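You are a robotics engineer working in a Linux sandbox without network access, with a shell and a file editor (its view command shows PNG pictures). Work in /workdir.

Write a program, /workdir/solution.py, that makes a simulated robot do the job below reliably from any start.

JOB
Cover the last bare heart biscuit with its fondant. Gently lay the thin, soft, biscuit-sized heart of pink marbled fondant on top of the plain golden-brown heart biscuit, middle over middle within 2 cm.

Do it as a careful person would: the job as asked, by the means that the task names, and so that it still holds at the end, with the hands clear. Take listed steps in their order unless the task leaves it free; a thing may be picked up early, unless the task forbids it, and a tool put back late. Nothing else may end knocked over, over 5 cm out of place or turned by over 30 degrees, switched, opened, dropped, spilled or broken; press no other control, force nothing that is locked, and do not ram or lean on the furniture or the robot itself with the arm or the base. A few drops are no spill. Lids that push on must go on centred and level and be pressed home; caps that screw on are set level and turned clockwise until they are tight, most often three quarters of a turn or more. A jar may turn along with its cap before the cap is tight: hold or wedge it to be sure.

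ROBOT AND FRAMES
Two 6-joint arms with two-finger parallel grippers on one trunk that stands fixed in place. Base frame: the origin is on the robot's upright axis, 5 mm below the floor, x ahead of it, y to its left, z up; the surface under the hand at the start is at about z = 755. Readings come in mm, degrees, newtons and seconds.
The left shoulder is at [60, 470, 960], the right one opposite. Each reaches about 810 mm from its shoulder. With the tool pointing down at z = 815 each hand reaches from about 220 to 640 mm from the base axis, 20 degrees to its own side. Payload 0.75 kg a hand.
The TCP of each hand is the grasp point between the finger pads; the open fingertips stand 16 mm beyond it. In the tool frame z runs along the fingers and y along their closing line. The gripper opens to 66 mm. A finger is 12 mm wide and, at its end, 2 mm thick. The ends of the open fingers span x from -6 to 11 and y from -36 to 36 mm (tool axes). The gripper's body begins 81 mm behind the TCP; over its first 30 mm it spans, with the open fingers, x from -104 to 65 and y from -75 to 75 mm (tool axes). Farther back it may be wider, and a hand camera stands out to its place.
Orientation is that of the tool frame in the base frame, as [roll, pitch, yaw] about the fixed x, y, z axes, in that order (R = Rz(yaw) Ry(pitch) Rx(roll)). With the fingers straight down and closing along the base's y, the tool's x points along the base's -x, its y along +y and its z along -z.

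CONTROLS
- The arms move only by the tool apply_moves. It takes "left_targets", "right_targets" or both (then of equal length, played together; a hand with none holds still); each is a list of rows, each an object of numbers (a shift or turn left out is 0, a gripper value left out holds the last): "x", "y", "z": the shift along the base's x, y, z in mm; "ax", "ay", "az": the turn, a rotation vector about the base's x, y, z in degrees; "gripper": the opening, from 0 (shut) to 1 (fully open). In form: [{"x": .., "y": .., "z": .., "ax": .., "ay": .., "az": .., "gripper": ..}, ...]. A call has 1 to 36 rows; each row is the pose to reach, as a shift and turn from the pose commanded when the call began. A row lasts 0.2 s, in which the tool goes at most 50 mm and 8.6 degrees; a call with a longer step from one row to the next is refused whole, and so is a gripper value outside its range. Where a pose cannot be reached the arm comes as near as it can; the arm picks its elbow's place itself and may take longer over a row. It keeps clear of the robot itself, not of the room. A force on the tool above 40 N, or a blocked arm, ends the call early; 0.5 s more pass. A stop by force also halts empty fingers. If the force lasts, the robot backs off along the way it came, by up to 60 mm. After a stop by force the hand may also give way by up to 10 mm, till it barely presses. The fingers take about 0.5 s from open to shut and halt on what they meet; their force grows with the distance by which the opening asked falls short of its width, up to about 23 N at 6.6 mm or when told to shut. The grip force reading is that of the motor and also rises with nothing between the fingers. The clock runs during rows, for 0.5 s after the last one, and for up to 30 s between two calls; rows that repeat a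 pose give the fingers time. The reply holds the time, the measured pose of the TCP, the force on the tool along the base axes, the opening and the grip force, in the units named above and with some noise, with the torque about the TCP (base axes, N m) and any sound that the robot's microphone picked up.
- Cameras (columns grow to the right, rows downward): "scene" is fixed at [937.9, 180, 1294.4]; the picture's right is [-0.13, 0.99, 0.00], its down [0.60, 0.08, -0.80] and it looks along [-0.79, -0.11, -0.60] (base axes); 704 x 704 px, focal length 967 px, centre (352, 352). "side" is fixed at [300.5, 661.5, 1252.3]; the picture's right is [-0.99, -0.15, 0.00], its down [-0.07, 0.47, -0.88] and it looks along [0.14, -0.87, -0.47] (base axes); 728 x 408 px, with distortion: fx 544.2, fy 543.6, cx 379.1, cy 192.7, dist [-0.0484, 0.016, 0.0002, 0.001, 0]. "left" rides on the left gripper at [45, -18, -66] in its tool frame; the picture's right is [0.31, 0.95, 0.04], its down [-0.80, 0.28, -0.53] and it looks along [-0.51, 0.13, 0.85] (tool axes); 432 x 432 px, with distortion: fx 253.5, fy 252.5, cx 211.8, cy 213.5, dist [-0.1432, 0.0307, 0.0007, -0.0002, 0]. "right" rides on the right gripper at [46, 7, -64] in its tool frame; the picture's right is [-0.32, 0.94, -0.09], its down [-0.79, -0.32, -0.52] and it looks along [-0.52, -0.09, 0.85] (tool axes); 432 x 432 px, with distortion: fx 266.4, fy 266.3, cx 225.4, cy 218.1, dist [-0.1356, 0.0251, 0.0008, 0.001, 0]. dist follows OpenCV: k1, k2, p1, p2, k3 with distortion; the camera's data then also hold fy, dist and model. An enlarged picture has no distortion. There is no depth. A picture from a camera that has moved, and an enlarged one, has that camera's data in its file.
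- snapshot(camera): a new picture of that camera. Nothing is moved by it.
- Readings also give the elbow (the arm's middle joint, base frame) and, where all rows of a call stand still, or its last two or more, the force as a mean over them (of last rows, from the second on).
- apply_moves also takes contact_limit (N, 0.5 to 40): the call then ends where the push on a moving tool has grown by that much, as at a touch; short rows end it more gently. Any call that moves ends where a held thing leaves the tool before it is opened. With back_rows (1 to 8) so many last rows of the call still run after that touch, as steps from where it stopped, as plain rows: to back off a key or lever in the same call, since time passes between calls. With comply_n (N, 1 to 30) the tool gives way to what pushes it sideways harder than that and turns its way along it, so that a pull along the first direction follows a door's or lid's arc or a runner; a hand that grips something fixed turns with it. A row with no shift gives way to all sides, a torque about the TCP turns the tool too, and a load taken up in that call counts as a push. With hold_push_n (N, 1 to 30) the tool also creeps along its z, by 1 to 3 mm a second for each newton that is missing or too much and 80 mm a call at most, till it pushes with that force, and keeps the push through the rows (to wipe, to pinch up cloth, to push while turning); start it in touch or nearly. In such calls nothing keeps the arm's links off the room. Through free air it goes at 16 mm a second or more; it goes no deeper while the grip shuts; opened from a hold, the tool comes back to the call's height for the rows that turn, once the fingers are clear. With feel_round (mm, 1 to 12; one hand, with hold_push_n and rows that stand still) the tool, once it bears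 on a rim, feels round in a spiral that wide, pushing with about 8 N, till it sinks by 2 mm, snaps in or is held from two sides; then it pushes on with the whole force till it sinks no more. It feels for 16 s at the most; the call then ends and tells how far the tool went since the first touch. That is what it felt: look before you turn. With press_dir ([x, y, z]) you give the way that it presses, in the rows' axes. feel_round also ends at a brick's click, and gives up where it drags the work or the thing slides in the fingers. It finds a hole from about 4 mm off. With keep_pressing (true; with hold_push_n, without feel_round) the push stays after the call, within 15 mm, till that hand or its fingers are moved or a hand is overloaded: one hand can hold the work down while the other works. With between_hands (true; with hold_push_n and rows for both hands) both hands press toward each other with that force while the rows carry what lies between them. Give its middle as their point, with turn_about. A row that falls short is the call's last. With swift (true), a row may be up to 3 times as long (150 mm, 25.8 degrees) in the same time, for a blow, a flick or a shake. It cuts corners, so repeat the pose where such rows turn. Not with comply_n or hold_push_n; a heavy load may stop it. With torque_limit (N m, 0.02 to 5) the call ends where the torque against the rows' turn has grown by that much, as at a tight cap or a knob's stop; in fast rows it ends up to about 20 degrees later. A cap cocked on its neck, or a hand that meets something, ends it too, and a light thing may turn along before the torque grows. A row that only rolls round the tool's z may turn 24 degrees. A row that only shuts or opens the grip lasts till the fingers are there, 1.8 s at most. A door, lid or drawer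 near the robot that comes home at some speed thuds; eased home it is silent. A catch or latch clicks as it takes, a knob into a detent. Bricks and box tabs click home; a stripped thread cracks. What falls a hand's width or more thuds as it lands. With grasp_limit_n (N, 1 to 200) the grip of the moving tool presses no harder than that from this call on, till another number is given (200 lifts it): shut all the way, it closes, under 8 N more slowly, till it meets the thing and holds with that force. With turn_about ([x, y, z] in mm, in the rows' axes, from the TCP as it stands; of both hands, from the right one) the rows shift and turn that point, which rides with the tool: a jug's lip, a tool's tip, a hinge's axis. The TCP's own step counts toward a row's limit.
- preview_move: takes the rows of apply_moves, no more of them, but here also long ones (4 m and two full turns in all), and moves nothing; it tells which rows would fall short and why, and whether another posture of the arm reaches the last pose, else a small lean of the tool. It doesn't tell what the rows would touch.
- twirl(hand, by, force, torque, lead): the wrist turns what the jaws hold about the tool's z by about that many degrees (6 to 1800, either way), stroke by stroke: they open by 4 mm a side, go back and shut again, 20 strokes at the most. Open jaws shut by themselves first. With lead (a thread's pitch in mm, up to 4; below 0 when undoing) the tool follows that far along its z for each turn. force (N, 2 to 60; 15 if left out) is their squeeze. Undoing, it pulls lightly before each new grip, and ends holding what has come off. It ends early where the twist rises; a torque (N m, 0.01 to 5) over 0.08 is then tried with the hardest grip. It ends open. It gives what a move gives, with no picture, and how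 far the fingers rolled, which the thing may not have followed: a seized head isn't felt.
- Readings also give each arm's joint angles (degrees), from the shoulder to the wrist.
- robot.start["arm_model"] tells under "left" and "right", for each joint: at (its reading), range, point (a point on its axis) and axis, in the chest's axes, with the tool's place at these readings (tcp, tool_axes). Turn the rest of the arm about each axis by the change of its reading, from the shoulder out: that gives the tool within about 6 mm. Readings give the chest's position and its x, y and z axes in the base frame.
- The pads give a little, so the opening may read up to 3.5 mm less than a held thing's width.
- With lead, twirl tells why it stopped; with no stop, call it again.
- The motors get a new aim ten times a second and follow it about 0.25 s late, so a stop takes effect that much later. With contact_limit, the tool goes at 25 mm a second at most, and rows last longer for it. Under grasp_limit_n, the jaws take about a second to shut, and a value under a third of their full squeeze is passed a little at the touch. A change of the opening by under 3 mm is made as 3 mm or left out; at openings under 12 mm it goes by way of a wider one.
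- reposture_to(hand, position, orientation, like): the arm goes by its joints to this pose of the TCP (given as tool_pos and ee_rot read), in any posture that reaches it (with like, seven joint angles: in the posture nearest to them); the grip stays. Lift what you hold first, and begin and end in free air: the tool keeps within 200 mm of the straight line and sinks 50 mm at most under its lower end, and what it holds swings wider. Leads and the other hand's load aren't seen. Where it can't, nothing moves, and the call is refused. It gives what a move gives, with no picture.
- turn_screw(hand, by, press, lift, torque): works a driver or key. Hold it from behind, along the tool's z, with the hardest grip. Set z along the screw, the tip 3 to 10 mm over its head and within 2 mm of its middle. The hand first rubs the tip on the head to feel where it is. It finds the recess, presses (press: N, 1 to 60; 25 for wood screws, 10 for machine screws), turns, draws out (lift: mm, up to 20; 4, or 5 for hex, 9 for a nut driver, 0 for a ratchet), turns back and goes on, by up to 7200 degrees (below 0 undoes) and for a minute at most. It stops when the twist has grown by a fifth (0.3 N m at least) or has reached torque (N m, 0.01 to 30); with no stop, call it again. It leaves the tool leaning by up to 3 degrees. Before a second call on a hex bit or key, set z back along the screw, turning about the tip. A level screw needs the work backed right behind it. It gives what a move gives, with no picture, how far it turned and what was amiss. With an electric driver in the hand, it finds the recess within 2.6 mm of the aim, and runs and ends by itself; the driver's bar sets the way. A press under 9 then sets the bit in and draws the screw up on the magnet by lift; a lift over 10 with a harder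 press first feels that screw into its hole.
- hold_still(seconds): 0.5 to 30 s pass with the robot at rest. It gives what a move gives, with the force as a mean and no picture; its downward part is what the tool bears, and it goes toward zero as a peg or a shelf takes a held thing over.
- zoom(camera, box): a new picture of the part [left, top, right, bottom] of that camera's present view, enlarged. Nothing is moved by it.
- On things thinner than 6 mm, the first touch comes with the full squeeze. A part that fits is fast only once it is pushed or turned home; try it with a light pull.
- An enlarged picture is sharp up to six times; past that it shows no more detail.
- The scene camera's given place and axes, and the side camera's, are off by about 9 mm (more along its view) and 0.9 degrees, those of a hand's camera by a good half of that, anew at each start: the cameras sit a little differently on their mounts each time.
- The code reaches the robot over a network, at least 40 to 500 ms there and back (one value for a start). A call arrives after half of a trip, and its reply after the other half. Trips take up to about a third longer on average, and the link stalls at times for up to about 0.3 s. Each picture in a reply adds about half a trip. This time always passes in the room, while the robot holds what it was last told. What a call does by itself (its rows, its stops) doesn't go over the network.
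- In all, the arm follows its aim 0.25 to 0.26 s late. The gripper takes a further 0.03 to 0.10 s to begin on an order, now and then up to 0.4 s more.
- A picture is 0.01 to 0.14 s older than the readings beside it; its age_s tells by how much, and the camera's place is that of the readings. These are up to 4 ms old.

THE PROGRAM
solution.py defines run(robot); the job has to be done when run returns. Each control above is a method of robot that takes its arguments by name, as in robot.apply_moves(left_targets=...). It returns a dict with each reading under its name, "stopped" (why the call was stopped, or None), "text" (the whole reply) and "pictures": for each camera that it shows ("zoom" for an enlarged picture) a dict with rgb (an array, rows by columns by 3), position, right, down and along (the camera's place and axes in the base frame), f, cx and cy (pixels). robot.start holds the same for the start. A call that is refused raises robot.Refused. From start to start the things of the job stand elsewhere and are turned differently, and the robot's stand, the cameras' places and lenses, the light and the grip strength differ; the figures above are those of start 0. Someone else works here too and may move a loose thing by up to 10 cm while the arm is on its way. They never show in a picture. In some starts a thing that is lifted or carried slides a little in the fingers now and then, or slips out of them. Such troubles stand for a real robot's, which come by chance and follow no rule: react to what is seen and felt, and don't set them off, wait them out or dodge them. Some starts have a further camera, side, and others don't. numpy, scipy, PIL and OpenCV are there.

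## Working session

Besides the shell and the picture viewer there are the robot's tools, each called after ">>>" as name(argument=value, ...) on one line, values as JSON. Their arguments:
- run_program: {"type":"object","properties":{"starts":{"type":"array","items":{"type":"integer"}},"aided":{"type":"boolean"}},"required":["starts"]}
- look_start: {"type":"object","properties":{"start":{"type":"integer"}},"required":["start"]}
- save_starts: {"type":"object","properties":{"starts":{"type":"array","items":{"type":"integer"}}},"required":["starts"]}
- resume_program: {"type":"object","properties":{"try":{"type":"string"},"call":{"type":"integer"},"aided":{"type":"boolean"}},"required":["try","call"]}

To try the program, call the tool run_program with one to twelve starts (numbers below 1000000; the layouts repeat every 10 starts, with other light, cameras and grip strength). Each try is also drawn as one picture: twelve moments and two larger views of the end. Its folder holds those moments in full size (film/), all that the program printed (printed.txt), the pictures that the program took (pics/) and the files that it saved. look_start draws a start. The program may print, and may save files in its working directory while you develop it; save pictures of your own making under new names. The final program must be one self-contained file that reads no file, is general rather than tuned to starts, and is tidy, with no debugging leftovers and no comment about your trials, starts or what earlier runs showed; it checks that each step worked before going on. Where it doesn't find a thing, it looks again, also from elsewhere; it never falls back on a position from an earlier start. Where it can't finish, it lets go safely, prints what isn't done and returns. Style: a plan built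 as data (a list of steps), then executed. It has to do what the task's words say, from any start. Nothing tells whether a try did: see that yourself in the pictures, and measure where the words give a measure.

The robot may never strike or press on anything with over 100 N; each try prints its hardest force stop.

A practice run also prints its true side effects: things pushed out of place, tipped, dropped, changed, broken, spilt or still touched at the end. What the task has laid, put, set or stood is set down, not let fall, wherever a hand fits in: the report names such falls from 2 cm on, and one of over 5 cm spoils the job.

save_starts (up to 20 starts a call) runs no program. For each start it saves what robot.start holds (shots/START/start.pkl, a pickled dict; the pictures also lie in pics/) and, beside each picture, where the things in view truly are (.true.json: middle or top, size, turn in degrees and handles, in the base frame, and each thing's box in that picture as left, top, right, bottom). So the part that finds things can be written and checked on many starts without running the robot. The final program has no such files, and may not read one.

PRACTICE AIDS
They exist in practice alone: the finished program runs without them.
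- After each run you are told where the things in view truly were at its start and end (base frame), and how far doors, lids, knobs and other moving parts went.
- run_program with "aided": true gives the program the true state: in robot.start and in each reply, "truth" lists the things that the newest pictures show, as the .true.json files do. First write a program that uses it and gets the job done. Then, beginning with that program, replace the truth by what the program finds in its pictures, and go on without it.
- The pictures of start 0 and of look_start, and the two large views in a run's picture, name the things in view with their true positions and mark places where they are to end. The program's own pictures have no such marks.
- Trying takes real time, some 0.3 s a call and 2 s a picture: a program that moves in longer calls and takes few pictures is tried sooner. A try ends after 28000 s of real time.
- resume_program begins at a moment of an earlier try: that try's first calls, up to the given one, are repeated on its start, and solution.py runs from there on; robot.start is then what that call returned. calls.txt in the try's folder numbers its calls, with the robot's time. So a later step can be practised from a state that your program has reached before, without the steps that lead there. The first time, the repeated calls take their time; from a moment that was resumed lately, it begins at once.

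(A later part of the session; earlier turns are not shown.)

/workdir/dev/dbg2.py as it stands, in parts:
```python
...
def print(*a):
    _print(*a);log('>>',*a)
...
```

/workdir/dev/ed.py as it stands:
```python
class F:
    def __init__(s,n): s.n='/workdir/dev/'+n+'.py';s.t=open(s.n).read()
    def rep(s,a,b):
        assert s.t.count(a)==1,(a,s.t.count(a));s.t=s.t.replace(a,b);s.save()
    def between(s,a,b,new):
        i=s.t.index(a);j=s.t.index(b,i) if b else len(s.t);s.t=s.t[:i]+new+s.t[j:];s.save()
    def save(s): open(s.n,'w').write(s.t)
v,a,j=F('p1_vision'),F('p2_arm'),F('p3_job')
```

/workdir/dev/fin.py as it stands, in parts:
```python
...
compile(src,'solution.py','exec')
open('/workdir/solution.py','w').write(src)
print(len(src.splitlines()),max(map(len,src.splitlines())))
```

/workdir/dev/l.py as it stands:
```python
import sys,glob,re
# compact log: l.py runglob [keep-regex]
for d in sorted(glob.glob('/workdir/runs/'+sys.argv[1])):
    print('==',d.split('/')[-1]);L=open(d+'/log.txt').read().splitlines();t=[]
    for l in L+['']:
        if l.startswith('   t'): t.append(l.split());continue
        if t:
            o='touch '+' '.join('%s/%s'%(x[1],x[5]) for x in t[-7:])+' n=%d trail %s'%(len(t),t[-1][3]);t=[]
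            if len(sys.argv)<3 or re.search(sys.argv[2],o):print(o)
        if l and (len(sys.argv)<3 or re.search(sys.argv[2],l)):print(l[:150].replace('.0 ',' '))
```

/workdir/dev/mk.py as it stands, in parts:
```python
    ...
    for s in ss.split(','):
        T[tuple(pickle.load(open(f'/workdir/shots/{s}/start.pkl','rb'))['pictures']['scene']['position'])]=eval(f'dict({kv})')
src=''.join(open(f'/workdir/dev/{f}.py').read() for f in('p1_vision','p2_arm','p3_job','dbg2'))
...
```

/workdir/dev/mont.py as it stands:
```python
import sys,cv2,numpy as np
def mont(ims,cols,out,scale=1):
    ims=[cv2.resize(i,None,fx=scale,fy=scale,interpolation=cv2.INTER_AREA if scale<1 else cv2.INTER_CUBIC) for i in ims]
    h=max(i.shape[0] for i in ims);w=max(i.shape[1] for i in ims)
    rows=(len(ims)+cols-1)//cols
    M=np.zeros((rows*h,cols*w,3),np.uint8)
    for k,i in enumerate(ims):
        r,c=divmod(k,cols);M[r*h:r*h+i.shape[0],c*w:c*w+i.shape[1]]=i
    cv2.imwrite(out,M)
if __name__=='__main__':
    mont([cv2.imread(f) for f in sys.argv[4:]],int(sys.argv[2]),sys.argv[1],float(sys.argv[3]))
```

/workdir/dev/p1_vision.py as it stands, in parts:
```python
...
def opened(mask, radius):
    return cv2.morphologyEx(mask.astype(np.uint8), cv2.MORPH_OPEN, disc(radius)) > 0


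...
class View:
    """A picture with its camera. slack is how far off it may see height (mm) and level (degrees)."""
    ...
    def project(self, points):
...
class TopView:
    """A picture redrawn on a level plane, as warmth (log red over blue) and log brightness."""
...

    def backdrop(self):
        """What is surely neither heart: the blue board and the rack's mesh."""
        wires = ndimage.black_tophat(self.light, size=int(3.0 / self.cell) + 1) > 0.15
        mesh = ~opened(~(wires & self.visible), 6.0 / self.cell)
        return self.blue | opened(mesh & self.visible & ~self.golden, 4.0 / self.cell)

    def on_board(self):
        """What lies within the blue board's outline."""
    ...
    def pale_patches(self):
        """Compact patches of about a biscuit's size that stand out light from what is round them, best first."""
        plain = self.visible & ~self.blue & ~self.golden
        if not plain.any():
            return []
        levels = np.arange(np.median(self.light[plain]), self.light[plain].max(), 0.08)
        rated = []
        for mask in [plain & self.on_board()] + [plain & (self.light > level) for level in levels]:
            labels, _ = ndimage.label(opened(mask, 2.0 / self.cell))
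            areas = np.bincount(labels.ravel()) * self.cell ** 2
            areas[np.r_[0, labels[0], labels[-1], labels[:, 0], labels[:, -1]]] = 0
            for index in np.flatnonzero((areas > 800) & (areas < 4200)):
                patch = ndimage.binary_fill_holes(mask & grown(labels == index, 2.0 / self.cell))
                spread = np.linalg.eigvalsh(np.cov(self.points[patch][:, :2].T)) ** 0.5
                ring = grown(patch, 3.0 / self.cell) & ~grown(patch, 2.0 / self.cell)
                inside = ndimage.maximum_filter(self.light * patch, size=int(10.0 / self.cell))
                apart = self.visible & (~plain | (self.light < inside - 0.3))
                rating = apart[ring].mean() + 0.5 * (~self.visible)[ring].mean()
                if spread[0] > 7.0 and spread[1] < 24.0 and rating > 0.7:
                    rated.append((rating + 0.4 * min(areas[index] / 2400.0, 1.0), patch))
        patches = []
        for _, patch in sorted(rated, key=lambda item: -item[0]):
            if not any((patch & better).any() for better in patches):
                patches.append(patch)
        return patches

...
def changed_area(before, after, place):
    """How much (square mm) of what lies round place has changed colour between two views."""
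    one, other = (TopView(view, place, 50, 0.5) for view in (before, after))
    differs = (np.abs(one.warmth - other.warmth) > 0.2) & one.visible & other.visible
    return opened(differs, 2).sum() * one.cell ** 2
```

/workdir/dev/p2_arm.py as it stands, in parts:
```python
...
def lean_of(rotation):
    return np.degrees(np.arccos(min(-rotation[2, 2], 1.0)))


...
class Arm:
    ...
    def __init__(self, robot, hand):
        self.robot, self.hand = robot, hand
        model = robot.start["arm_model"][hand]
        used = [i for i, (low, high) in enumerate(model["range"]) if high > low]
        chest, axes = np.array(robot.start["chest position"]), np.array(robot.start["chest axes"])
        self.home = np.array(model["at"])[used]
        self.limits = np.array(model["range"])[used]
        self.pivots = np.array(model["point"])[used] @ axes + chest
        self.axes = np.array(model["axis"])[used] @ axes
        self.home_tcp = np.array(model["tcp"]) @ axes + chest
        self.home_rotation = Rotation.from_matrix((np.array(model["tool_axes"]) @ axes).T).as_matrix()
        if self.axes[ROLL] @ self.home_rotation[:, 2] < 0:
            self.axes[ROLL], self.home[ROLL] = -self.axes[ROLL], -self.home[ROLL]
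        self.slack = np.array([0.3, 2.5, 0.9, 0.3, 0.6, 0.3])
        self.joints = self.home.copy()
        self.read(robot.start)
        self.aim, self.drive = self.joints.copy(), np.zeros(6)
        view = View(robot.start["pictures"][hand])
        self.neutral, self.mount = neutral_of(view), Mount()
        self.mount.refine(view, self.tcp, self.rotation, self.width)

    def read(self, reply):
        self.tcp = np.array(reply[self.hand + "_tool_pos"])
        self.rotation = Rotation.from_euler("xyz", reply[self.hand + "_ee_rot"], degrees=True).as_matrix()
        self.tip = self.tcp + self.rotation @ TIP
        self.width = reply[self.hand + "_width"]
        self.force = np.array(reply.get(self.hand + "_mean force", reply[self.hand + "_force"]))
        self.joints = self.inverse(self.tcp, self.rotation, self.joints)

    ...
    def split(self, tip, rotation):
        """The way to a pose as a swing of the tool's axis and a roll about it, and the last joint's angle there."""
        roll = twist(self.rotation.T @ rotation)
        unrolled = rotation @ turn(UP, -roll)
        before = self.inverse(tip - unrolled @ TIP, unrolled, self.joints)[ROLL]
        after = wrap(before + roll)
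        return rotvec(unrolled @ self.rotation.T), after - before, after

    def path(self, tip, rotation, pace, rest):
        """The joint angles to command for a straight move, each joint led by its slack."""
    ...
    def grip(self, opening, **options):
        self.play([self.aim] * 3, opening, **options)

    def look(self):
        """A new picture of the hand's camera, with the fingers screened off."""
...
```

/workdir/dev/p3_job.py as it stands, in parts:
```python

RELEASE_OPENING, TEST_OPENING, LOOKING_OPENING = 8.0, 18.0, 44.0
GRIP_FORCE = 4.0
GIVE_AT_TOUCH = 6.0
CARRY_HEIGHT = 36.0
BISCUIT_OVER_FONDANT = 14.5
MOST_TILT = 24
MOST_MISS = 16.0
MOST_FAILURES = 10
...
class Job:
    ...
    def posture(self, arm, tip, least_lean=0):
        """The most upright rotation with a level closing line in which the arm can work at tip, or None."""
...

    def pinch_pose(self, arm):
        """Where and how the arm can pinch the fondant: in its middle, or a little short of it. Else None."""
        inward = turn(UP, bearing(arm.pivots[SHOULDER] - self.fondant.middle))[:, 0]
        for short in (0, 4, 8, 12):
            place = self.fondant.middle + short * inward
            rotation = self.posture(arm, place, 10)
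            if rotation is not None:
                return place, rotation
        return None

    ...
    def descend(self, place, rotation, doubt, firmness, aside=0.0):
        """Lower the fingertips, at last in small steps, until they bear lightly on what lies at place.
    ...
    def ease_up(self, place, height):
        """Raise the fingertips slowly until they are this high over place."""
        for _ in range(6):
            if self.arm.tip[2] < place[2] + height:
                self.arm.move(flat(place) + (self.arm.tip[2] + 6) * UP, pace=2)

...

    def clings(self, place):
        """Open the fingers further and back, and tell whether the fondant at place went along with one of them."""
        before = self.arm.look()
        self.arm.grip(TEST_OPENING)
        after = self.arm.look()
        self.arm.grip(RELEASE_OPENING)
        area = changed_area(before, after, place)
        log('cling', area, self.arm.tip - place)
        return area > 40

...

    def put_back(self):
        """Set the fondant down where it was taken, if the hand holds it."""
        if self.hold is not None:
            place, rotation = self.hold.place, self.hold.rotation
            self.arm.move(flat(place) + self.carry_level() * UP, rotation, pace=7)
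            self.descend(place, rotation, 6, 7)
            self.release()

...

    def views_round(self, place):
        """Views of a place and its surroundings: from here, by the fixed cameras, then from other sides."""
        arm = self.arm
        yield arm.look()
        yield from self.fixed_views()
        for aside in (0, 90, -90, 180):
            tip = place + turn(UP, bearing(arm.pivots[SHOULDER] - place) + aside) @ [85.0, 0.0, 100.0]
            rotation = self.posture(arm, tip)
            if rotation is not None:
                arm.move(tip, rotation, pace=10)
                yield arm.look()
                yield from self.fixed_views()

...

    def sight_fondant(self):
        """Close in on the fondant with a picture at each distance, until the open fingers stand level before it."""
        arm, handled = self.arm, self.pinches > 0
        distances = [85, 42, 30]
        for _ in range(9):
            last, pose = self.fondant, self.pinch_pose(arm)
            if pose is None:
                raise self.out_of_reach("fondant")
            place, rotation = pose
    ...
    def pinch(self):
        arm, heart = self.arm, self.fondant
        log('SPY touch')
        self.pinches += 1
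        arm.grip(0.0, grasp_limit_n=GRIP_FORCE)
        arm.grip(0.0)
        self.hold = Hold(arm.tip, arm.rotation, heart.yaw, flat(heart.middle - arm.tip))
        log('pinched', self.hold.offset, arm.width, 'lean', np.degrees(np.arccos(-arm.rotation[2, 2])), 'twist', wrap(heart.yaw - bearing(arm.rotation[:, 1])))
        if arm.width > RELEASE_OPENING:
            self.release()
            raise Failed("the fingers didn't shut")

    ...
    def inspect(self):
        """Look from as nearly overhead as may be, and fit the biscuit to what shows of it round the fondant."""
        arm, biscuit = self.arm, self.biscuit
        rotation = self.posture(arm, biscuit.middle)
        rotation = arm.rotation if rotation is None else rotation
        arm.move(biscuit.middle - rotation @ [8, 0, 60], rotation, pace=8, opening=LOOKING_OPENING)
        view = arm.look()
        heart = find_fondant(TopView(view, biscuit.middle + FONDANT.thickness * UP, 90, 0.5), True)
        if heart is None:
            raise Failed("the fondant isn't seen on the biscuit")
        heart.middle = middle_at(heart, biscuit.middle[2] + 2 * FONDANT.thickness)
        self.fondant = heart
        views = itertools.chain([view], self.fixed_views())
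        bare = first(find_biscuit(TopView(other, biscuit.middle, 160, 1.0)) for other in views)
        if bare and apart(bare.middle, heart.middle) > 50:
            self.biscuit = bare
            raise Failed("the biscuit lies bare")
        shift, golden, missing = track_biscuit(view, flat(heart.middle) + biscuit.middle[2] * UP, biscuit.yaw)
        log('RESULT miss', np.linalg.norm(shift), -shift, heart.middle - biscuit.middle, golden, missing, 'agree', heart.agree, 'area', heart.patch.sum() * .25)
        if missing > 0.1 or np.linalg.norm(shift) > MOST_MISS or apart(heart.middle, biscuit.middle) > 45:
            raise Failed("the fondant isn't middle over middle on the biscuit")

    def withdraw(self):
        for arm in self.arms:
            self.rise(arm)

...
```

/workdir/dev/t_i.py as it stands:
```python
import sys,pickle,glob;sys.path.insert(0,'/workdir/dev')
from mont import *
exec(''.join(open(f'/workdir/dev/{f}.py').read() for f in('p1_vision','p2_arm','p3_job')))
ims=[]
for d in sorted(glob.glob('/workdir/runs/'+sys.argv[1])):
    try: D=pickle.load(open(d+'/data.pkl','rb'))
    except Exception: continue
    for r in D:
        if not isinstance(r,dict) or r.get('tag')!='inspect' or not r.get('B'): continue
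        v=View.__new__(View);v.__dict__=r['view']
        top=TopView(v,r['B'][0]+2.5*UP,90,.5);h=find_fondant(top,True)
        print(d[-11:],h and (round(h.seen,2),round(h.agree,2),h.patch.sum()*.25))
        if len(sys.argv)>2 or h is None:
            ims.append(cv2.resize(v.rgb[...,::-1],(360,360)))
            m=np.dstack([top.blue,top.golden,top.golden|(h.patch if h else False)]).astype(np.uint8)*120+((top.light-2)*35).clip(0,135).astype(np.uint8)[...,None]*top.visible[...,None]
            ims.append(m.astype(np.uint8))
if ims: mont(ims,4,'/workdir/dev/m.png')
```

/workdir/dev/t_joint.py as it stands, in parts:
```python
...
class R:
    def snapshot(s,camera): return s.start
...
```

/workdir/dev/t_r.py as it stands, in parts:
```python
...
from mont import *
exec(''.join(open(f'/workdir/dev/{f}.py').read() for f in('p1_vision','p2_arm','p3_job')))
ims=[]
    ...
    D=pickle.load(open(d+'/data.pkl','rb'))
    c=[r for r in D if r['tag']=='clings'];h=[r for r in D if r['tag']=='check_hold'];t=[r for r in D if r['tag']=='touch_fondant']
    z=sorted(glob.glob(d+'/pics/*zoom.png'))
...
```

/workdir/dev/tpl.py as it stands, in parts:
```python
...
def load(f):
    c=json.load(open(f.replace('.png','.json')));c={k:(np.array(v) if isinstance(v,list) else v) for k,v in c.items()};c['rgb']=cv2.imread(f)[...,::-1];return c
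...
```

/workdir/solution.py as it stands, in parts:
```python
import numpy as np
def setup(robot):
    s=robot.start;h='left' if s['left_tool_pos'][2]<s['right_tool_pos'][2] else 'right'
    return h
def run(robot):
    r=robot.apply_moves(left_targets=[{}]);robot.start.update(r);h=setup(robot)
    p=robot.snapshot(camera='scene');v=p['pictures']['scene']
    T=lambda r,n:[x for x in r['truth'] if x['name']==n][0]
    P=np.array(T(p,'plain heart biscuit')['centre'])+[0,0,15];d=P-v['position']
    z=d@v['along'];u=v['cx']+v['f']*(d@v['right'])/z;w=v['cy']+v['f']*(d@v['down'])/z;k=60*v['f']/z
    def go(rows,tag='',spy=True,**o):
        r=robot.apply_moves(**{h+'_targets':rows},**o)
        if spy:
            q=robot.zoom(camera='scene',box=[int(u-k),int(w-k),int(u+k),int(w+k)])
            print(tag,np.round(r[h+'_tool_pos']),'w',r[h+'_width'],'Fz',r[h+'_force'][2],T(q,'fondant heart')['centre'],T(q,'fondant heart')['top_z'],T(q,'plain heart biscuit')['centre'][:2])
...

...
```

View /workdir/dev/m.png

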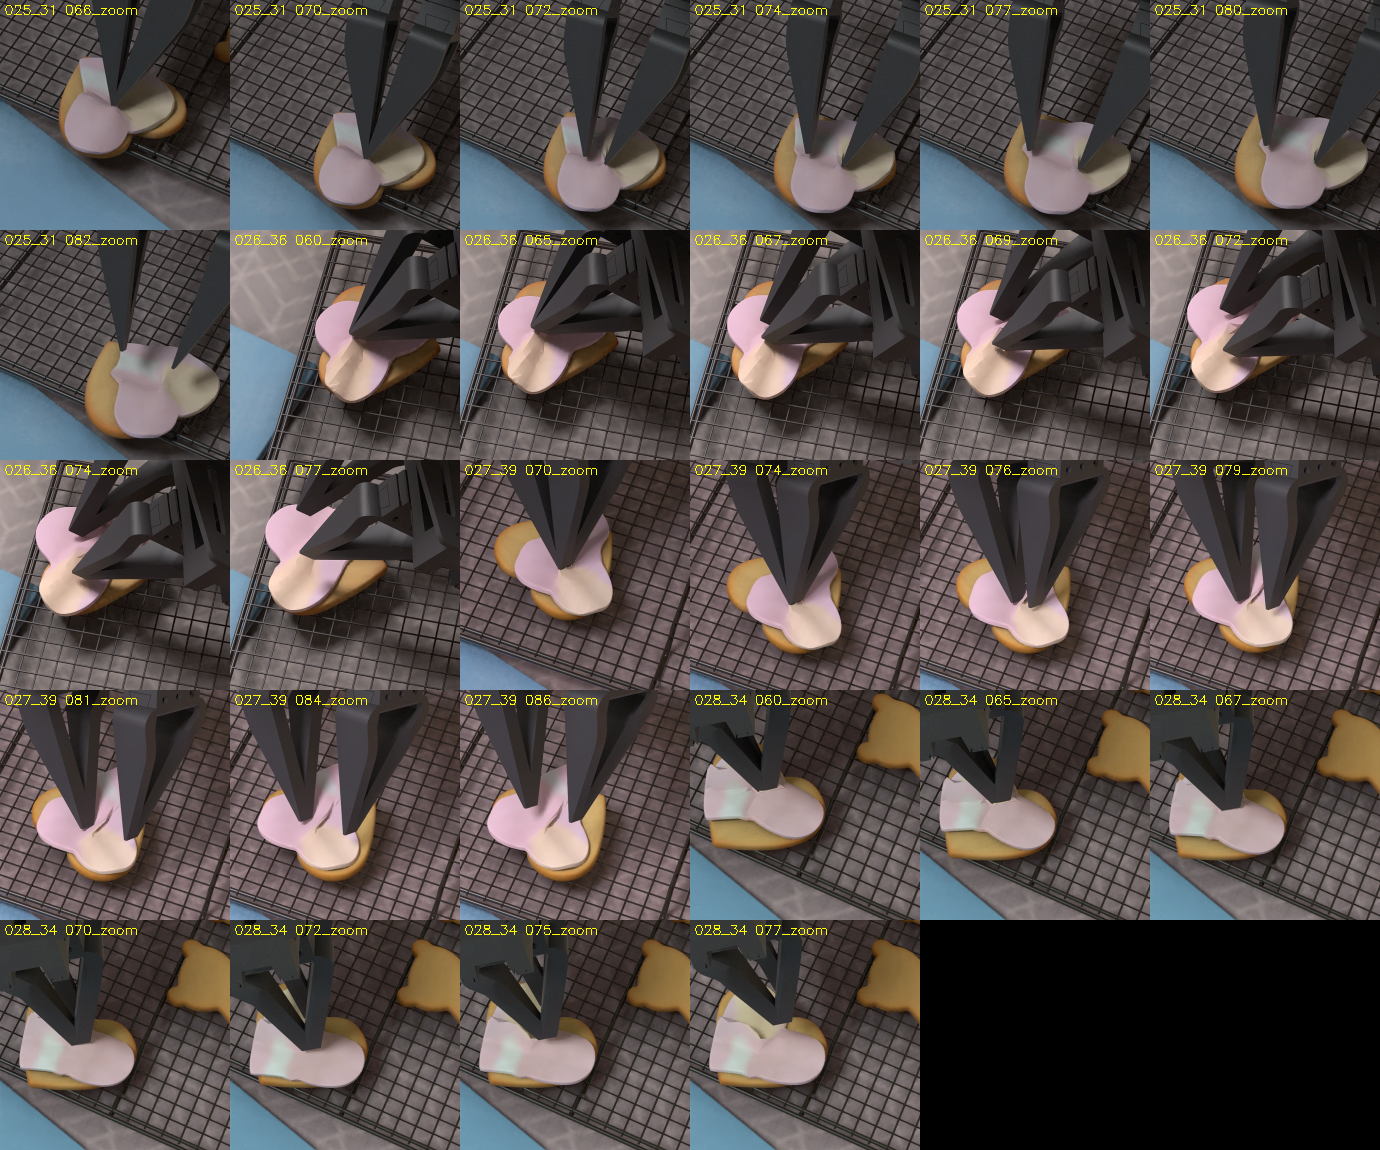

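```bash
cd /workdir && python3 - <<'E'
import glob,re
for d in sorted(glob.glob('runs/0[12]*')):
    try: L=open(d+'/log.txt').read().splitlines()
    except: continue
    c=[(float(l.split()[1]),l.strip(']').split()[-1]) for l in L if re.match(r'cling [\d.]+ \[',l)]
    if any(a>40 for a,_ in c): print(d[5:],' '.join('%d@%s'%x for x in c))
E
grep -n zoom runs/022_start24/calls.txt | head -6; grep -E 'release|ease_up|inspect' runs/022_start24/moves.txt | head -8 | cut -c1-170
```

```text
021_start11 61@11.7 0@11.9 4@16.1 0@29.3
021_start17 492@9.4 0@9.5 0@21.8 0@25.2
021_start4 357@9.5 364@12.4 295@12.4 0@12.5 0@14.6 4@29.5
022_start24 357@10.0 320@10.1 251@15.7 339@15.9 204@11.6 294@11.3 150@15.6 210@14.0 319@33.2 426@33.0 348@32.7 114@33.0 0@10.6 0@15.2 45@27.3 2@27.2
022_start29 296@6.9 0@6.9 0@15.4 0@27.4
022_start6 337@10.2 338@10.3 388@11.4 0@10.3 0@15.5 0@25.3
023_start29 389@10.4 379@10.3 415@10.4 433@10.4 445@17.8 560@18.0 504@18.0 617@18.0 654@28.8 649@29.3 526@29.7 684@30.1
024_start34 353@7.8 0@7.8 0@14.2 0@31.1
024_start37 247@8.1 0@8.0 0@20.8 0@24.1
50:50 80.5 s zoom
55:55 91.2 s zoom
61:61 103.7 s zoom
80:80 132.8 s zoom
168:168 263.7 s zoom
173:173 277.2 s zoom
l ease_up 5 [583.5 5.9 759.8] F [21.3 -19.2 -7.6] 29.7 q [65.0 42.9 1.7 37.5] lag [-1.8 -0.9 -1.5 1.0] +-++++ 22.1
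l ease_up 5 [585.1 5.8 763.8] F [-9.1 8.6 3.9] 13.1 q [65.0 41.9 1.4 38.5] lag [0.7 -2.2 -1.2 1.2] ++-+++ 22.1
l ease_up 5 [585.5 5.0 769.0] F [-2.5 2.7 -7.6] 8.4 q [65.0 40.7 1.3 40.0] lag [-2.1 -1.6 -1.4 0.7] +---+- 22.1
l ease_up 5 [585.0 5.2 772.7] F [-1.2 0.7 -8.7] 8.8 q [64.7 40.6 1.3 40.6] lag [-2.2 -1.6 -1.5 0.6] +---+- 22.1
l release 3 [496.1 40.1 774.6] F [2.9 -4.2 1.5] 5.3 q [63.6 41.2 -31.5 73.4] lag [0.1 0.4 1.1 -1.6] ++-+-- 7.8
l ease_up 5 [492.9 43.1 775.1] F [5.1 -4.9 -5.8] 9.1 q [63.0 42.3 -31.4 73.7] lag [-2.4 0.3 1.0 -0.8] +-++++ 8.0
l ease_up 5 [494.7 37.8 779.8] F [-19.0 26.4 3.8] 32.7 q [63.9 39.4 -30.9 75.0] lag [0.1 -0.7 0.8 -0.3] ++-+++ 8.0
l ease_up 5 [495.8 44.0 783.7] F [18.1 -25.4 -7.0] 32.0 q [63.0 40.6 -31.1 75.4] lag [-2.4 -0.2 1.1 -0.6] --++++ 8.0
```

>>> save_starts(starts=[24,29])

```text
shots/24: start.pkl, pics/000_scene.true.json, pics/000_right.true.json, pics/000_left.true.json, pics/000_side.true.json
shots/29: start.pkl, pics/000_scene.true.json, pics/000_right.true.json, pics/000_left.true.json, pics/000_side.true.json
```

```bash
cd /workdir/dev && python3 - <<'E'
from ed import *
j.rep("RELEASE_OPENING, TEST_OPENING, LOOKING_OPENING = 8.0, 18.0, 44.0","RELEASE_OPENINGS, LOOKING_OPENING = (8.0, 20.0, 30.0), 44.0")
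j.rep("CARRY_HEIGHT = 36.0","CARRY_HEIGHT = 33.0")
j.rep("if arm.width > RELEASE_OPENING:","if arm.width > RELEASE_OPENINGS[0]:")
j.between("    def clings(self, place):","    def put_back",'''    def clings(self, place, opening):
        """Open the fingers further and back, and tell whether the fondant at place went along with one of them."""
        before = self.arm.look()
        self.arm.grip(opening + 10)
        after = self.arm.look()
        self.arm.grip(opening)
        log('cling', changed_area(before, after, place), self.arm.tip - place)
        return changed_area(before, after, place) > 40

    def comes_free(self, place, opening):
        """Lift the fingers by stages while working them loose, and tell whether the fondant stayed behind."""
        for height in (7, 14, 22):
            self.ease_up(place, height)
            if all(self.clings(place, opening) for _ in range(4)):
                return False
        return True

    def release(self):
        """Let go of the fondant. If its fold clings to one finger, set it down again and strip it with the other."""
        arm, place, rotation = self.arm, self.arm.tip, self.arm.rotation
        self.hold, self.fondant.middle = None, place.copy()
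        for opening in RELEASE_OPENINGS:
            arm.grip(opening)
            if self.comes_free(place, opening):
                return
            self.descend(place, rotation, 4, 8)
            log('SPY again', arm.tip - place)
        arm.grip(LOOKING_OPENING)
        self.ease_up(place, 22)

''')
E
cat > res.py <<'E'
# res.py run start : resume at release with a rebuilt Job
import sys,pickle,re
run,s=sys.argv[1],sys.argv[2]
L=open(f'/workdir/runs/{run}/moves.txt').read().splitlines()
l=[x for x in L if ' release ' in x][0];hand={'l':'left','r':'right'}[l[0]];drive=['-0+'.index(c)-1 for c in l.split()[-2]]
mount=[x for x in open(f'/workdir/runs/{run}/log.txt') if x.startswith('mount')][2].split('[')[1].split(']')[0].split()
D=pickle.load(open(f'/workdir/runs/{run}/data.pkl','rb'));c=[r for r in D if r['tag']=='clings'][0]
am=pickle.load(open(f'/workdir/shots/{s}/start.pkl','rb'))['arm_model']
src=''.join(open(f'/workdir/dev/{f}.py').read() for f in('p1_vision','p2_arm','p3_job','dbg2'))
src+=f'''
def _run(robot):
    import types
    robot.start.update(robot.apply_moves(left_targets=[{{}}]));robot.start['arm_model']={am}
    robot.start['pictures']={{c:robot.snapshot(camera=c)['pictures'][c] for c in('scene','left','right')}}
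    globals()['neutral_of']=lambda v:{c['view']['neutral']}
    job=Job(robot);a=job.arm=job.arms[{int(hand=='right')}];job.pole=None
    a.drive=np.array({drive},float);a.mount.contrasts*=4;a.mount.shift=np.array({list(map(float,mount))})
    job.biscuit=types.SimpleNamespace(middle=np.array({c['B'][0].tolist()}),yaw={c['B'][1]});job.fondant=types.SimpleNamespace()
    job.release();log('SPY free')
    try: job.inspect()
    except Failed as e: print(e)
    job.withdraw()
'''
open('/workdir/solution.py','w').write(src)
print([x for x in open(f'/workdir/runs/{run}/calls.txt') if 'zoom' in x])
E
python3 res.py 022_start24 24; grep -c . ../runs/023_start29/log.txt; grep -E 'SPY|>>' ../runs/023_start29/log.txt | cut -c1-60; grep zoom ../runs/023_start29/calls.txt | tr '\n' ' '
```

```text
['50 80.5 s zoom\n', '55 91.2 s zoom\n', '61 103.7 s zoom\n', '80 132.8 s zoom\n', '168 263.7 s zoom\n', '173 277.2 s zoom\n', '183 295.1 s zoom\n', '194 311.1 s zoom\n', '222 350.7 s zoom\n']
170
SPY touch TRUE ((561.0 -24.0 757.0) 759.0 756.0)(441.0 10.0 
SPY lifted TRUE ((557.0 -32.0 758.0) 763.0 755.0)(441.0 10.0
>> Couldn't lift the fondant: the fondant isn't in the finge
SPY touch TRUE ((558.0 -31.0 757.0) 762.0 757.0)(441.0 10.0 
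SPY lifted TRUE ((563.0 -27.0 807.0) 817.0 799.0)(441.0 10.0
SPY rolled [0.3 -0.9 -1.2] TRUE ((425.0 9.0 801.0) 817.0 783
SPY down [3.3 4.4 1.0] TRUE ((437.0 10.0 775.0) 785.0 773.0)
>> Couldn't check that it lies middle over middle: the fonda
SPY touch TRUE ((413.0 31.0 772.0) 779.0 768.0)(442.0 10.0 7
SPY lifted TRUE ((409.0 33.0 771.0) 779.0 767.0)(447.0 6.0 7
>> Couldn't sight the biscuit: the fondant isn't in the fing
SPY touch TRUE ((409.0 33.0 770.0) 781.0 767.0)(447.0 5.0 76
SPY lifted TRUE ((405.0 36.0 770.0) 778.0 767.0)(447.0 5.0 7
>> Couldn't sight the biscuit: the fondant isn't in the fing
>> Not done: choose a hand; sight the fondant; set the finge
24 30.2 s zoom 29 39.0 s zoom 53 65.1 s zoom 58 73.7 s zoom 64 87.0 s zoom 85 111.5 s zoom 172 211.6 s zoom 177 219.3 s zoom 215 273.9 s zoom 220 281.2 s zoom 227 291.2 s zoom 
```

>>> resume_program(try="022_start24", call=80, aided=true)

```text
start 24: the program ran to its end; ended at 178 s after 29 calls; force stops 0; side effects: none; picture: runs/030_start24/film.png
truly, at the start (base frame, mm): fondant heart middle [581.0, 9.0, 756.0]; plain heart biscuit middle [500.0, 38.0, 769.0], turned 18.0 degrees; phone stand middle [458.0, -186.0, 957.0], turned 20.0 degrees; water pot middle [323.0, 214.0, 764.0], turned 94.0 degrees; teddy bear biscuit middle [444.0, 175.0, 769.0], turned 96.0 degrees; stitching wheel middle [315.0, -112.0, 753.0], turned -66.0 degrees; phone stand arm middle [447.0, -267.0, 1179.0], turned to 0.0 degrees (shut 0.0, open 170.0); teddy bear biscuit middle [483.0, 224.0, 769.0], turned 96.0 degrees; toothed wheel middle [287.0, -47.0, 752.0], turned to -0.0 degrees (shut 0.0, open 360.0); teddy bear biscuit middle [490.0, 134.0, 769.0], turned 96.0 degrees; cooling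 rack middle [467.0, 115.0, 757.0], turned 49.0 degrees; teddy bear biscuit middle [532.0, 181.0, 769.0], turned 96.0 degrees; water brush middle [466.0, 354.0, 752.0], turned 4.0 degrees; teddy bear biscuit middle [613.0, 185.0, 769.0], turned 96.0 degrees; lustre dust pot middle [546.0, 419.0, 753.0], turned 116.0 degrees; dusting brush middle [637.0, 364.0, 752.0], turned 120.0 degrees
truly, at the end (base frame, mm): fondant heart middle [500.0, 40.0, 775.0]; plain heart biscuit middle [500.0, 38.0, 769.0], turned 18.0 degrees; cooling rack middle [467.0, 115.0, 757.0], turned 49.0 degrees; teddy bear biscuit middle [490.0, 134.0, 769.0], turned 96.0 degrees; teddy bear biscuit middle [444.0, 175.0, 769.0], turned 96.0 degrees; teddy bear biscuit middle [532.0, 181.0, 769.0], turned 96.0 degrees; teddy bear biscuit middle [483.0, 224.0, 769.0], turned 96.0 degrees; teddy bear biscuit middle [613.0, 185.0, 769.0], turned 96.0 degrees; fondant board middle [655.0, -25.0, 751.0], turned 33.0 degrees; phone stand middle [458.0, -186.0, 957.0], turned 20.0 degrees; phone stand arm middle [447.0, -267.0, 1179.0], turned to 0.0 degrees (shut 0.0, open 170.0); toothed wheel middle [287.0, -47.0, 752.0], turned to -0.0 degrees (shut 0.0, open 360.0); stitching wheel middle [315.0, -112.0, 753.0], turned -66.0 degrees; water pot middle [323.0, 214.0, 764.0], turned 94.0 degrees; water brush middle [466.0, 354.0, 752.0], turned 4.0 degrees; heart cutter middle [778.0, -144.0, 758.0], turned 102.0 degrees
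truly, parts that move: phone stand arm turns from 0 (shut) to 170 (open) degrees: 0 at the start, 0 to 0 on the way, 0 at the end; toothed wheel turns from 0 (shut) to 360 (open) degrees: -0 at the start, -0 to -0 on the way, -0 at the end
```

```bash
cd /workdir && python3 dev/l.py '029_*'
```

```text
(no output)
```

```bash
cd /workdir && ls runs | tail -4; python3 dev/l.py '030_*'; python3 dev/res.py 023_start29 29 >/dev/null
```

```text
026_start36
027_start39
028_start34
030_start24
== 030_start24
cling 0.00 [0.1 -0.3 10.0]
cling 0.00 [2.4 -1.6 21.6]
cling 0.00 [-1.9 0.8 22.7]
SPY free TRUE ((500 40 775.0) 781 772.0)(500 38 769.0) tip [493.6 40.8 795.9]
RESULT miss 4 [-1.5 -3.8 -0.0] [2.1 -3 5.0] 0.14 0.01 agree 0.36 area 2438.0
```

>>> resume_program(try="023_start29", call=85, aided=true)

```text
start 29: the program ran to its end; ended at 227 s after 99 calls; force stops 0; side effects: none; picture: runs/031_start29/film.png
truly, at the start (base frame, mm): fondant heart middle [560.0, -25.0, 757.0]; plain heart biscuit middle [441.0, 10.0, 769.0], turned -179.0 degrees; phone stand middle [390.0, -259.0, 955.0], turned 28.0 degrees; phone stand arm middle [391.0, -340.0, 1175.0], turned to 0.0 degrees (shut 0.0, open 170.0); stitching wheel middle [292.0, -116.0, 753.0], turned -62.0 degrees; water pot middle [349.0, 179.0, 764.0], turned 128.0 degrees; toothed wheel middle [259.0, -52.0, 752.0], turned to -0.0 degrees (shut 0.0, open 360.0); teddy bear biscuit middle [430.0, 145.0, 769.0], turned 93.0 degrees; teddy bear biscuit middle [470.0, 193.0, 769.0], turned 93.0 degrees; cooling rack middle [450.0, 85.0, 757.0], turned 47.0 degrees; teddy bear biscuit middle [474.0, 102.0, 769.0], turned 93.0 degrees; teddy bear biscuit middle [518.0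, 148.0, 769.0], turned 93.0 degrees; phone clamp middle [388.0, -439.0, 1168.0], slid to -0.0 (shut 0.0, open 24.0); water brush middle [430.0, 317.0, 753.0], turned 16.0 degrees; teddy bear biscuit middle [599.0, 149.0, 769.0], turned 93.0 degrees; fondant smoother middle [496.0, -391.0, 772.0], turned 88.0 degrees
truly, at the end (base frame, mm): fondant heart middle [424.0, -4.0, 773.0]; plain heart biscuit middle [442.0, 10.0, 769.0], turned -178.0 degrees; cooling rack middle [450.0, 85.0, 757.0], turned 47.0 degrees; teddy bear biscuit middle [474.0, 102.0, 769.0], turned 93.0 degrees; teddy bear biscuit middle [430.0, 145.0, 769.0], turned 93.0 degrees; teddy bear biscuit middle [518.0, 148.0, 769.0], turned 93.0 degrees; teddy bear biscuit middle [470.0, 193.0, 769.0], turned 93.0 degrees; water pot middle [349.0, 179.0, 764.0], turned 128.0 degrees; toothed wheel middle [259.0, -52.0, 752.0], turned to -0.0 degrees (shut 0.0, open 360.0); stitching wheel middle [292.0, -116.0, 753.0], turned -62.0 degrees; teddy bear biscuit middle [599.0, 149.0, 769.0], turned 93.0 degrees; fondant board middle [633.0, -62.0, 751.0], turned 31.0 degrees; phone stand middle [390.0, -259.0, 955.0], turned 28.0 degrees; water brush middle [430.0, 317.0, 753.0], turned 16.0 degrees; teddy bear cutter middle [684.0, -229.0, 756.0], turned 84.0 degrees; heart cutter middle [756.0, -209.0, 758.0], turned 67.0 degrees
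truly, parts that move: phone stand arm turns from 0 (shut) to 170 (open) degrees: 0 at the start, 0 to 0 on the way, 0 at the end; toothed wheel turns from 0 (shut) to 360 (open) degrees: -0 at the start, -0 to -0 on the way, -0 at the end; phone clamp slides from 0 (shut) to 24 (open) mm: -0 at the start, -0 to -0 on the way, -0 at the end
the fondant isn't middle over middle on the biscuit
```

```bash
cd /workdir && python3 dev/l.py '03*_start29'
```

```text
== 031_start29
cling 514 [-0.4 1.9 11.9]
cling 824.2 [-0.7 1.6 12.0]
cling 355.2 [-0.7 1.6 12.0]
cling 414.2 [-0.4 1.3 11.9]
touch 5.4/4.9 5.0/5.0 4.8/5.3 3.1/5.5 2.3/5.7 1.6/6.0 1.0/6.7 n=11 trail 4.7
SPY again [-0.2 0 1.0] TRUE ((433 7 774.0) 779 774.0)(442 10 769.0) tip [442.2 9.5 774.9]
cling 504.2 [0.8 2.9 11.6]
cling 497.5 [0.9 2.7 11.5]
cling 466.2 [0.9 2 11.8]
cling 438.8 [1.2 1.9 11.8]
touch 5.0/4.4 4.2/5.5 4.3/5.5 3.4/6.0 3.2/6.2 2.5/7.2 2.6/7.3 n=14 trail 5.9
SPY again [5.2 6.4 2.6] TRUE ((433 7 774.0) 777 773.0)(442 11 769.0) tip [447.6 15.9 776.5]
cling 0.00 [0.1 -1.7 7.3]
cling 0.00 [0.1 2 22.0]
cling 0.00 [-0.4 -3 22.1]
SPY free TRUE ((424 -4 773.0) 778 767.0)(442 10 769.0) tip [442 6.5 796.0]
RESULT miss 17 [-12.8 -11.2 -0.0] [-12.8 -10.6 5.0] 0.46 0.00 agree 0.55 area 2449.5
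>> the fondant isn't middle over middle on the biscuit
```

```bash
cd /workdir && cat > dev/t_s.py <<'E'
import sys,pickle,glob
exec(''.join(open(f'/workdir/dev/{f}.py').read() for f in('p1_vision','p2_arm','p3_job')))
def V(r):
    v=View.__new__(View);v.__dict__=r['view'];return v
for d in sorted(glob.glob('/workdir/runs/'+sys.argv[1])):
    try:D=pickle.load(open(d+'/data.pkl','rb'))
    except: continue
    c=[r for r in D if r['tag']=='clings']
    if len(c)<2: continue
    R=c[0]['R'];P=c[0]['tip']-9*UP;a=changed_area(V(c[0]),V(c[1]),P);o=''
    if a>40:
        P=c[0]['tip']-4*UP
        t0=TopView(V(c[0]),P,30,.5);e=[]
        for s in(-1,0,1):
            t1=TopView(V(c[1]),P+5*s*R[:,1],30,.5);m=t0.visible&t1.visible&~t0.golden&~t0.backdrop()
            e.append(np.abs(t0.warmth-t1.warmth)[m].mean())
        s=np.sign(e[0]-e[2]);o='%s clings to %s'%(np.round(e,3),'upper' if s*R[2,1]>0 else 'lower')
    print(d[-11:].replace('start',''),'line %.0f lean %.0f a %.0f'%(np.degrees(np.arcsin(R[2,1])),lean_of(R),a),o,end=' | ' if not o else '\n')
E
python3 dev/t_s.py '02[0-4]_*'
```

```text
020_11 line -0 lean 39 a 0  | 020_16 line 2 lean 48 a 0  | 020_17 line -4 lean 31 a 137 [0.131 0.039 0.116] clings to lower
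020_19 line 8 lean 30 a 10  | /020_7 line -4 lean 33 a 0  | /021_1 line -0 lean 36 a 0  | 021_11 line -0 lean 37 a 57 [0.088 0.044 0.115] clings to upper
021_12 line -9 lean 21 a 0  | 021_17 line -4 lean 36 a 533 [0.197 0.11  0.09 ] clings to lower
/021_4 line -15 lean 32 a 358 [0.155 0.094 0.048] clings to lower
022_22 line 5 lean 13 a 0  | 022_24 line -18 lean 30 a 340 [0.141 0.084 0.036] clings to lower
022_25 line -0 lean 39 a 0  | 022_29 line 16 lean 33 a 312 [0.092 0.095 0.166] clings to lower
/022_6 line -3 lean 43 a 316 [0.065 0.062 0.141] clings to upper
023_22 line 0 lean 11 a 0  | 023_24 line -14 lean 28 a 0  | 023_26 line -1 lean 43 a 0  | 023_29 line -12 lean 16 a 374 [0.309 0.15  0.028] clings to lower
/023_6 line -0 lean 43 a 0  | 024_30 line 2 lean 18 a 0  | 024_31 line -0 lean 37 a 0  | 024_32 line 1 lean 21 a 0  | 024_33 line -1 lean 33 a 0  | 024_34 line -19 lean 28 a 367 [0.064 0.084 0.133] clings to upper
024_35 line 0 lean 45 a 0  | 024_36 line -1 lean 43 a 42 [0.047 0.029 0.079] clings to upper
024_37 line -4 lean 35 a 270 [0.181 0.087 0.068] clings to lower
024_38 line -1 lean 19 a 0  | 024_39 line 18 lean 31 a 0  | 
```

```bash
cd /workdir/dev && python3 - <<'E'
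from ed import *
j.rep("MOST_MISS = 16.0","MOST_MISS = 14.0")
j.rep("(8.0, 20.0, 30.0)","(8.0, 18.0, 28.0)")
j.rep('''        """Let go of the fondant. If its fold clings to one finger, set it down again and strip it with the other."""
        arm, place, rotation = self.arm, self.arm.tip, self.arm.rotation
''','''        """Let go of the fondant. If its fold clings to one finger, rest both on it, level, and part them further."""
        arm, place = self.arm, self.arm.tip
''')
j.rep("self.descend(place, rotation, 4, 8)","self.descend(place, self.upright(place), 4, 8)")
j.rep('''    def pinch_pose(self''','''    def upright(self, tip):
        """The working arm's most upright rotation at tip, or else the one it has."""
        rotation = self.posture(self.arm, tip)
        return self.arm.rotation if rotation is None else rotation

    def pinch_pose(self''')
j.rep('''        rotation = self.posture(arm, biscuit.middle)
        rotation = arm.rotation if rotation is None else rotation
''','''        rotation = self.upright(biscuit.middle)
''')
E
python3 res.py 023_start29 29 > /dev/null
```

```text
(no output)
```

>>> resume_program(try="023_start29", call=85, aided=true)

```text
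start 29: the program ran to its end; ended at 182 s after 61 calls; force stops 0; side effects: none; picture: runs/032_start29/film.png
truly, at the start (base frame, mm): fondant heart middle [560.0, -25.0, 757.0]; plain heart biscuit middle [441.0, 10.0, 769.0], turned -179.0 degrees; phone stand middle [390.0, -259.0, 955.0], turned 28.0 degrees; phone stand arm middle [391.0, -340.0, 1175.0], turned to 0.0 degrees (shut 0.0, open 170.0); stitching wheel middle [292.0, -116.0, 753.0], turned -62.0 degrees; water pot middle [349.0, 179.0, 764.0], turned 128.0 degrees; toothed wheel middle [259.0, -52.0, 752.0], turned to -0.0 degrees (shut 0.0, open 360.0); teddy bear biscuit middle [430.0, 145.0, 769.0], turned 93.0 degrees; teddy bear biscuit middle [470.0, 193.0, 769.0], turned 93.0 degrees; cooling rack middle [450.0, 85.0, 757.0], turned 47.0 degrees; teddy bear biscuit middle [474.0, 102.0, 769.0], turned 93.0 degrees; teddy bear biscuit middle [518.0, 148.0, 769.0], turned 93.0 degrees; phone clamp middle [388.0, -439.0, 1168.0], slid to -0.0 (shut 0.0, open 24.0); water brush middle [430.0, 317.0, 753.0], turned 16.0 degrees; teddy bear biscuit middle [599.0, 149.0, 769.0], turned 93.0 degrees; fondant smoother middle [496.0, -391.0, 772.0], turned 88.0 degrees
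truly, at the end (base frame, mm): fondant heart middle [440.0, 16.0, 774.0]; plain heart biscuit middle [442.0, 10.0, 769.0], turned -178.0 degrees; cooling rack middle [450.0, 85.0, 757.0], turned 47.0 degrees; teddy bear biscuit middle [474.0, 102.0, 769.0], turned 93.0 degrees; teddy bear biscuit middle [430.0, 145.0, 769.0], turned 93.0 degrees; teddy bear biscuit middle [518.0, 148.0, 769.0], turned 93.0 degrees; teddy bear biscuit middle [470.0, 193.0, 769.0], turned 93.0 degrees; water pot middle [349.0, 179.0, 764.0], turned 128.0 degrees; toothed wheel middle [259.0, -52.0, 752.0], turned to -0.0 degrees (shut 0.0, open 360.0); stitching wheel middle [292.0, -116.0, 753.0], turned -62.0 degrees; teddy bear biscuit middle [599.0, 149.0, 769.0], turned 93.0 degrees; fondant board middle [633.0, -62.0, 751.0], turned 31.0 degrees; phone stand middle [390.0, -259.0, 955.0], turned 28.0 degrees; water brush middle [430.0, 317.0, 753.0], turned 16.0 degrees; teddy bear cutter middle [684.0, -229.0, 756.0], turned 84.0 degrees; heart cutter middle [756.0, -209.0, 758.0], turned 67.0 degrees
truly, parts that move: phone stand arm turns from 0 (shut) to 170 (open) degrees: 0 at the start, 0 to 0 on the way, 0 at the end; toothed wheel turns from 0 (shut) to 360 (open) degrees: -0 at the start, -0 to -0 on the way, -0 at the end; phone clamp slides from 0 (shut) to 24 (open) mm: -0 at the start, -0 to -0 on the way, -0 at the end
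```

```bash
cd /workdir && python3 dev/l.py "$(ls runs | tail -1)"
```

```text
== 032_start29
cling 425.5 [-1 0.2 11.0]
cling 439.2 [-0.9 0.3 11.0]
cling 414.8 [-0.7 0.1 10.9]
cling 453.8 [-0.7 0 10.9]
touch -0.7/4.5 -0.7/4.8 -0.9/3.8 -0.4/3.7 -0.3/4.6 -0.3/6.0 -0.2/6.8 n=9 trail 7.1
SPY again [-0.5 -0.3 -0.2] TRUE ((439 18 774.0) 777 773.0)(442 10 769.0) tip [441.9 9.2 773.7]
cling 0.00 [1.4 1 6.5]
cling 0.00 [1.8 1.4 16.2]
cling 0.00 [-1.2 1.4 29.1]
SPY free TRUE ((440 16 774.0) 778 774.0)(442 10 769.0) tip [441.2 10.8 803.0]
RESULT miss 5.2 [-0 5.2 -0.0] [-0.3 5.9 5.0] 0.37 0.00 agree 0.46 area 2593.8
```

```bash
cd /workdir && python3 dev/t_i.py '02[0-4]_*' | tr '\n' ' ' | sed 's/np.float64//g;s/_start/_/g' | cut -c1-1800; cat > dev/t_p.py <<'E'
import sys,pickle,glob
src=''.join(open(f'/workdir/dev/{f}.py').read() for f in('p1_vision','p2_arm','p3_job'))
src=src.replace("                if spread[0] > 7.0","                print(areas[index],spread.round(1),round(rating,2))\n                if spread[0] > 7.0")
exec(src)
r=[r for r in pickle.load(open('/workdir/runs/024_start35/data.pkl','rb')) if r['tag']=='inspect'][0]
v=View.__new__(View);v.__dict__=r['view'];top=TopView(v,r['B'][0]+2.5*UP,90,.5);top.pale_patches()
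print(top.light[180,::12].round(1));print(top.light[::12,180].round(1));print(top.warmth[180,::12].round(2))
E
echo; python3 dev/t_p.py
```

```text
020_11 (0.44, (0.35), (2165.0)) 020_16 (0.5, (0.7), (2851.25)) 020_17 (0.64, (0.41), (2653.75)) 020_19 (0.72, (0.66), (2534.5)) /020_7 (0.64, (0.64), (2747.0)) /021_1 (0.72, (0.84), (2570.5)) 021_11 (0.75, (0.78), (2713.5)) 021_12 (0.44, (0.64), (2366.25)) 021_17 (0.56, (0.52), (2488.0)) /021_4 (0.81, (0.99), (2532.75)) 022_22 (0.67, (0.7), (2200.25)) 022_24 (0.56, (0.36), (2167.25)) 022_24 (0.86, (0.61), (2788.5)) 022_25 (0.61, (0.58), (1984.0)) 022_29 (0.56, (0.52), (2242.5)) /022_6 (0.53, (0.32), (1861.25)) 023_22 None 023_22 (0.33, (0.42), (2009.75)) 023_24 (0.58, (0.52), (2761.75)) 023_26 (0.58, (0.62), (3019.75)) 023_29 (0.39, (0.47), (2466.0)) /023_6 (0.42, (0.52), (2421.75)) 024_30 (0.61, (0.72), (2663.5)) 024_31 (0.44, (0.54), (2584.0)) 024_32 (0.78, (0.77), (2548.75)) 024_33 (0.83, (0.89), (2844.5)) 024_34 (0.5, (0.34), (1922.5)) 024_35 None 024_35 (0.86, (0.64), (2171.75)) 024_36 (0.42, (0.42), (1875.25)) 024_37 (0.61, (0.6), (2457.5)) 024_38 (0.72, (0.88), (2600.25)) 024_39 (0.64, (0.63), (2475.5)) 

1696.75 [ 8.8 17.5] 0.63
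1411.25 [ 7.5 17.7] 0.68
1043.5 [ 6.6 18.8] 0.65
[1.8 1.8 1.8 1.8 3.7 3.1 3.6 3.4 3.6 2.9 2.5 4.3 4.2 4.3 4.5 4.6 4.8 4.8
 4.9 5.  4.8 4.  4.7 4.7 4.8 4.7 4.8 4.3 3.  3. ]
[4.8 4.8 4.8 4.8 4.8 4.7 4.7 4.6 4.  4.2 4.6 4.5 4.8 4.7 4.7 4.6 4.7 4.7
 4.8 4.9 4.9 4.  4.3 3.9 4.  4.2 4.6 4.6 4.1 3.5]
[-0.22 -0.22 -0.22 -0.22  0.07  0.16  0.06  0.1   0.12  0.24  0.23  0.05
  0.09  0.04  0.06  0.07  0.06  0.05  0.06  0.03  0.41  0.1   0.01  0.
 -0.01  0.    0.01  0.03  0.23  0.21]
```

```bash
cd /workdir && cat > dev/t_q.py <<'E'
import sys,pickle,glob;sys.path.insert(0,'/workdir/dev')
from mont import *
from multiprocessing import Pool
def load(f):
    g={};exec(open(f'/workdir/dev/{f}.py').read(),g);return g
O,N=load('p1_vision_v23'),load('p1_vision')
def one(d):
    out=[]
    try: D=pickle.load(open(d+'/data.pkl','rb'))
    except Exception: return out
    handled=False
    for r in D:
        handled|=r['tag']=='check_hold'
        if r['tag'] not in('inspect','sight_fondant','touch_fondant','views_round'): continue
        hs=[]
        for g in(O,N):
            v=g['View'].__new__(g['View']);v.__dict__=r['view']
            top=g['TopView'](v,r['B'][0]+[0,0,2.5] if r['tag']=='inspect' else r['F'],90,.5);hs.append(g['find_fondant'](top,handled or r['tag']=='touch_fondant'))
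        a,b=[h and top.points[h.patch].mean(0) for h in hs]
        if (a is None)!=(b is None) or a is None or np.linalg.norm(a-b)>1.5:
            p=v.project(top.points).astype(np.float32);m=cv2.remap(np.ascontiguousarray(v.rgb[...,::-1]),p,None,1)
            for h,c in zip(hs,((0,0,255),(0,255,0))):
                if h: cv2.drawContours(m,cv2.findContours(h.patch.astype(np.uint8),0,1)[0],-1,c,1)
            m=cv2.resize(m[40:-40,40:-40],(220,220));cv2.putText(m,d[-11:]+r['tag'][:5],(2,12),0,.4,(0,255,255));out.append(m)
        else: out.append(None)
    return out
R=sum(Pool(4).map(one,sorted(glob.glob('/workdir/runs/02[0-4]_*'))),[]);ims=[m for m in R if m is not None];print(len(R),len(ims));mont(ims[:18],6,'/workdir/dev/m.png')
E
cd dev && python3 - <<'E'
from ed import *
v.rep('''        rated = []
        for mask in [plain & self.on_board()] + [plain & (self.light > level) for level in levels]:''','''        solid = opened(plain & ~self.wires(), 7.0 / self.cell)
        rated = []
        for mask in [plain & self.on_board(), solid] + [plain & (self.light > level) for level in levels]:''')
v.rep("apart = self.visible & (~plain | (self.light < inside - 0.3))","apart = self.visible & (~solid | (self.light < inside - 0.3))")
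v.rep('''    def backdrop(self):
        """What is surely neither heart: the blue board and the rack's mesh."""
        wires = ndimage.black_tophat(self.light, size=int(3.0 / self.cell) + 1) > 0.15
        mesh = ~opened(~(wires & self.visible), 6.0 / self.cell)
''','''    def wires(self):
        return self.visible & (ndimage.black_tophat(self.light, size=int(3.0 / self.cell) + 1) > 0.15)

    def backdrop(self):
        """What is surely neither heart: the blue board and the rack's mesh."""
        mesh = ~opened(~self.wires(), 6.0 / self.cell)
''')
E
OMP_NUM_THREADS=1 python3 t_q.py
```

```text
193 17
```

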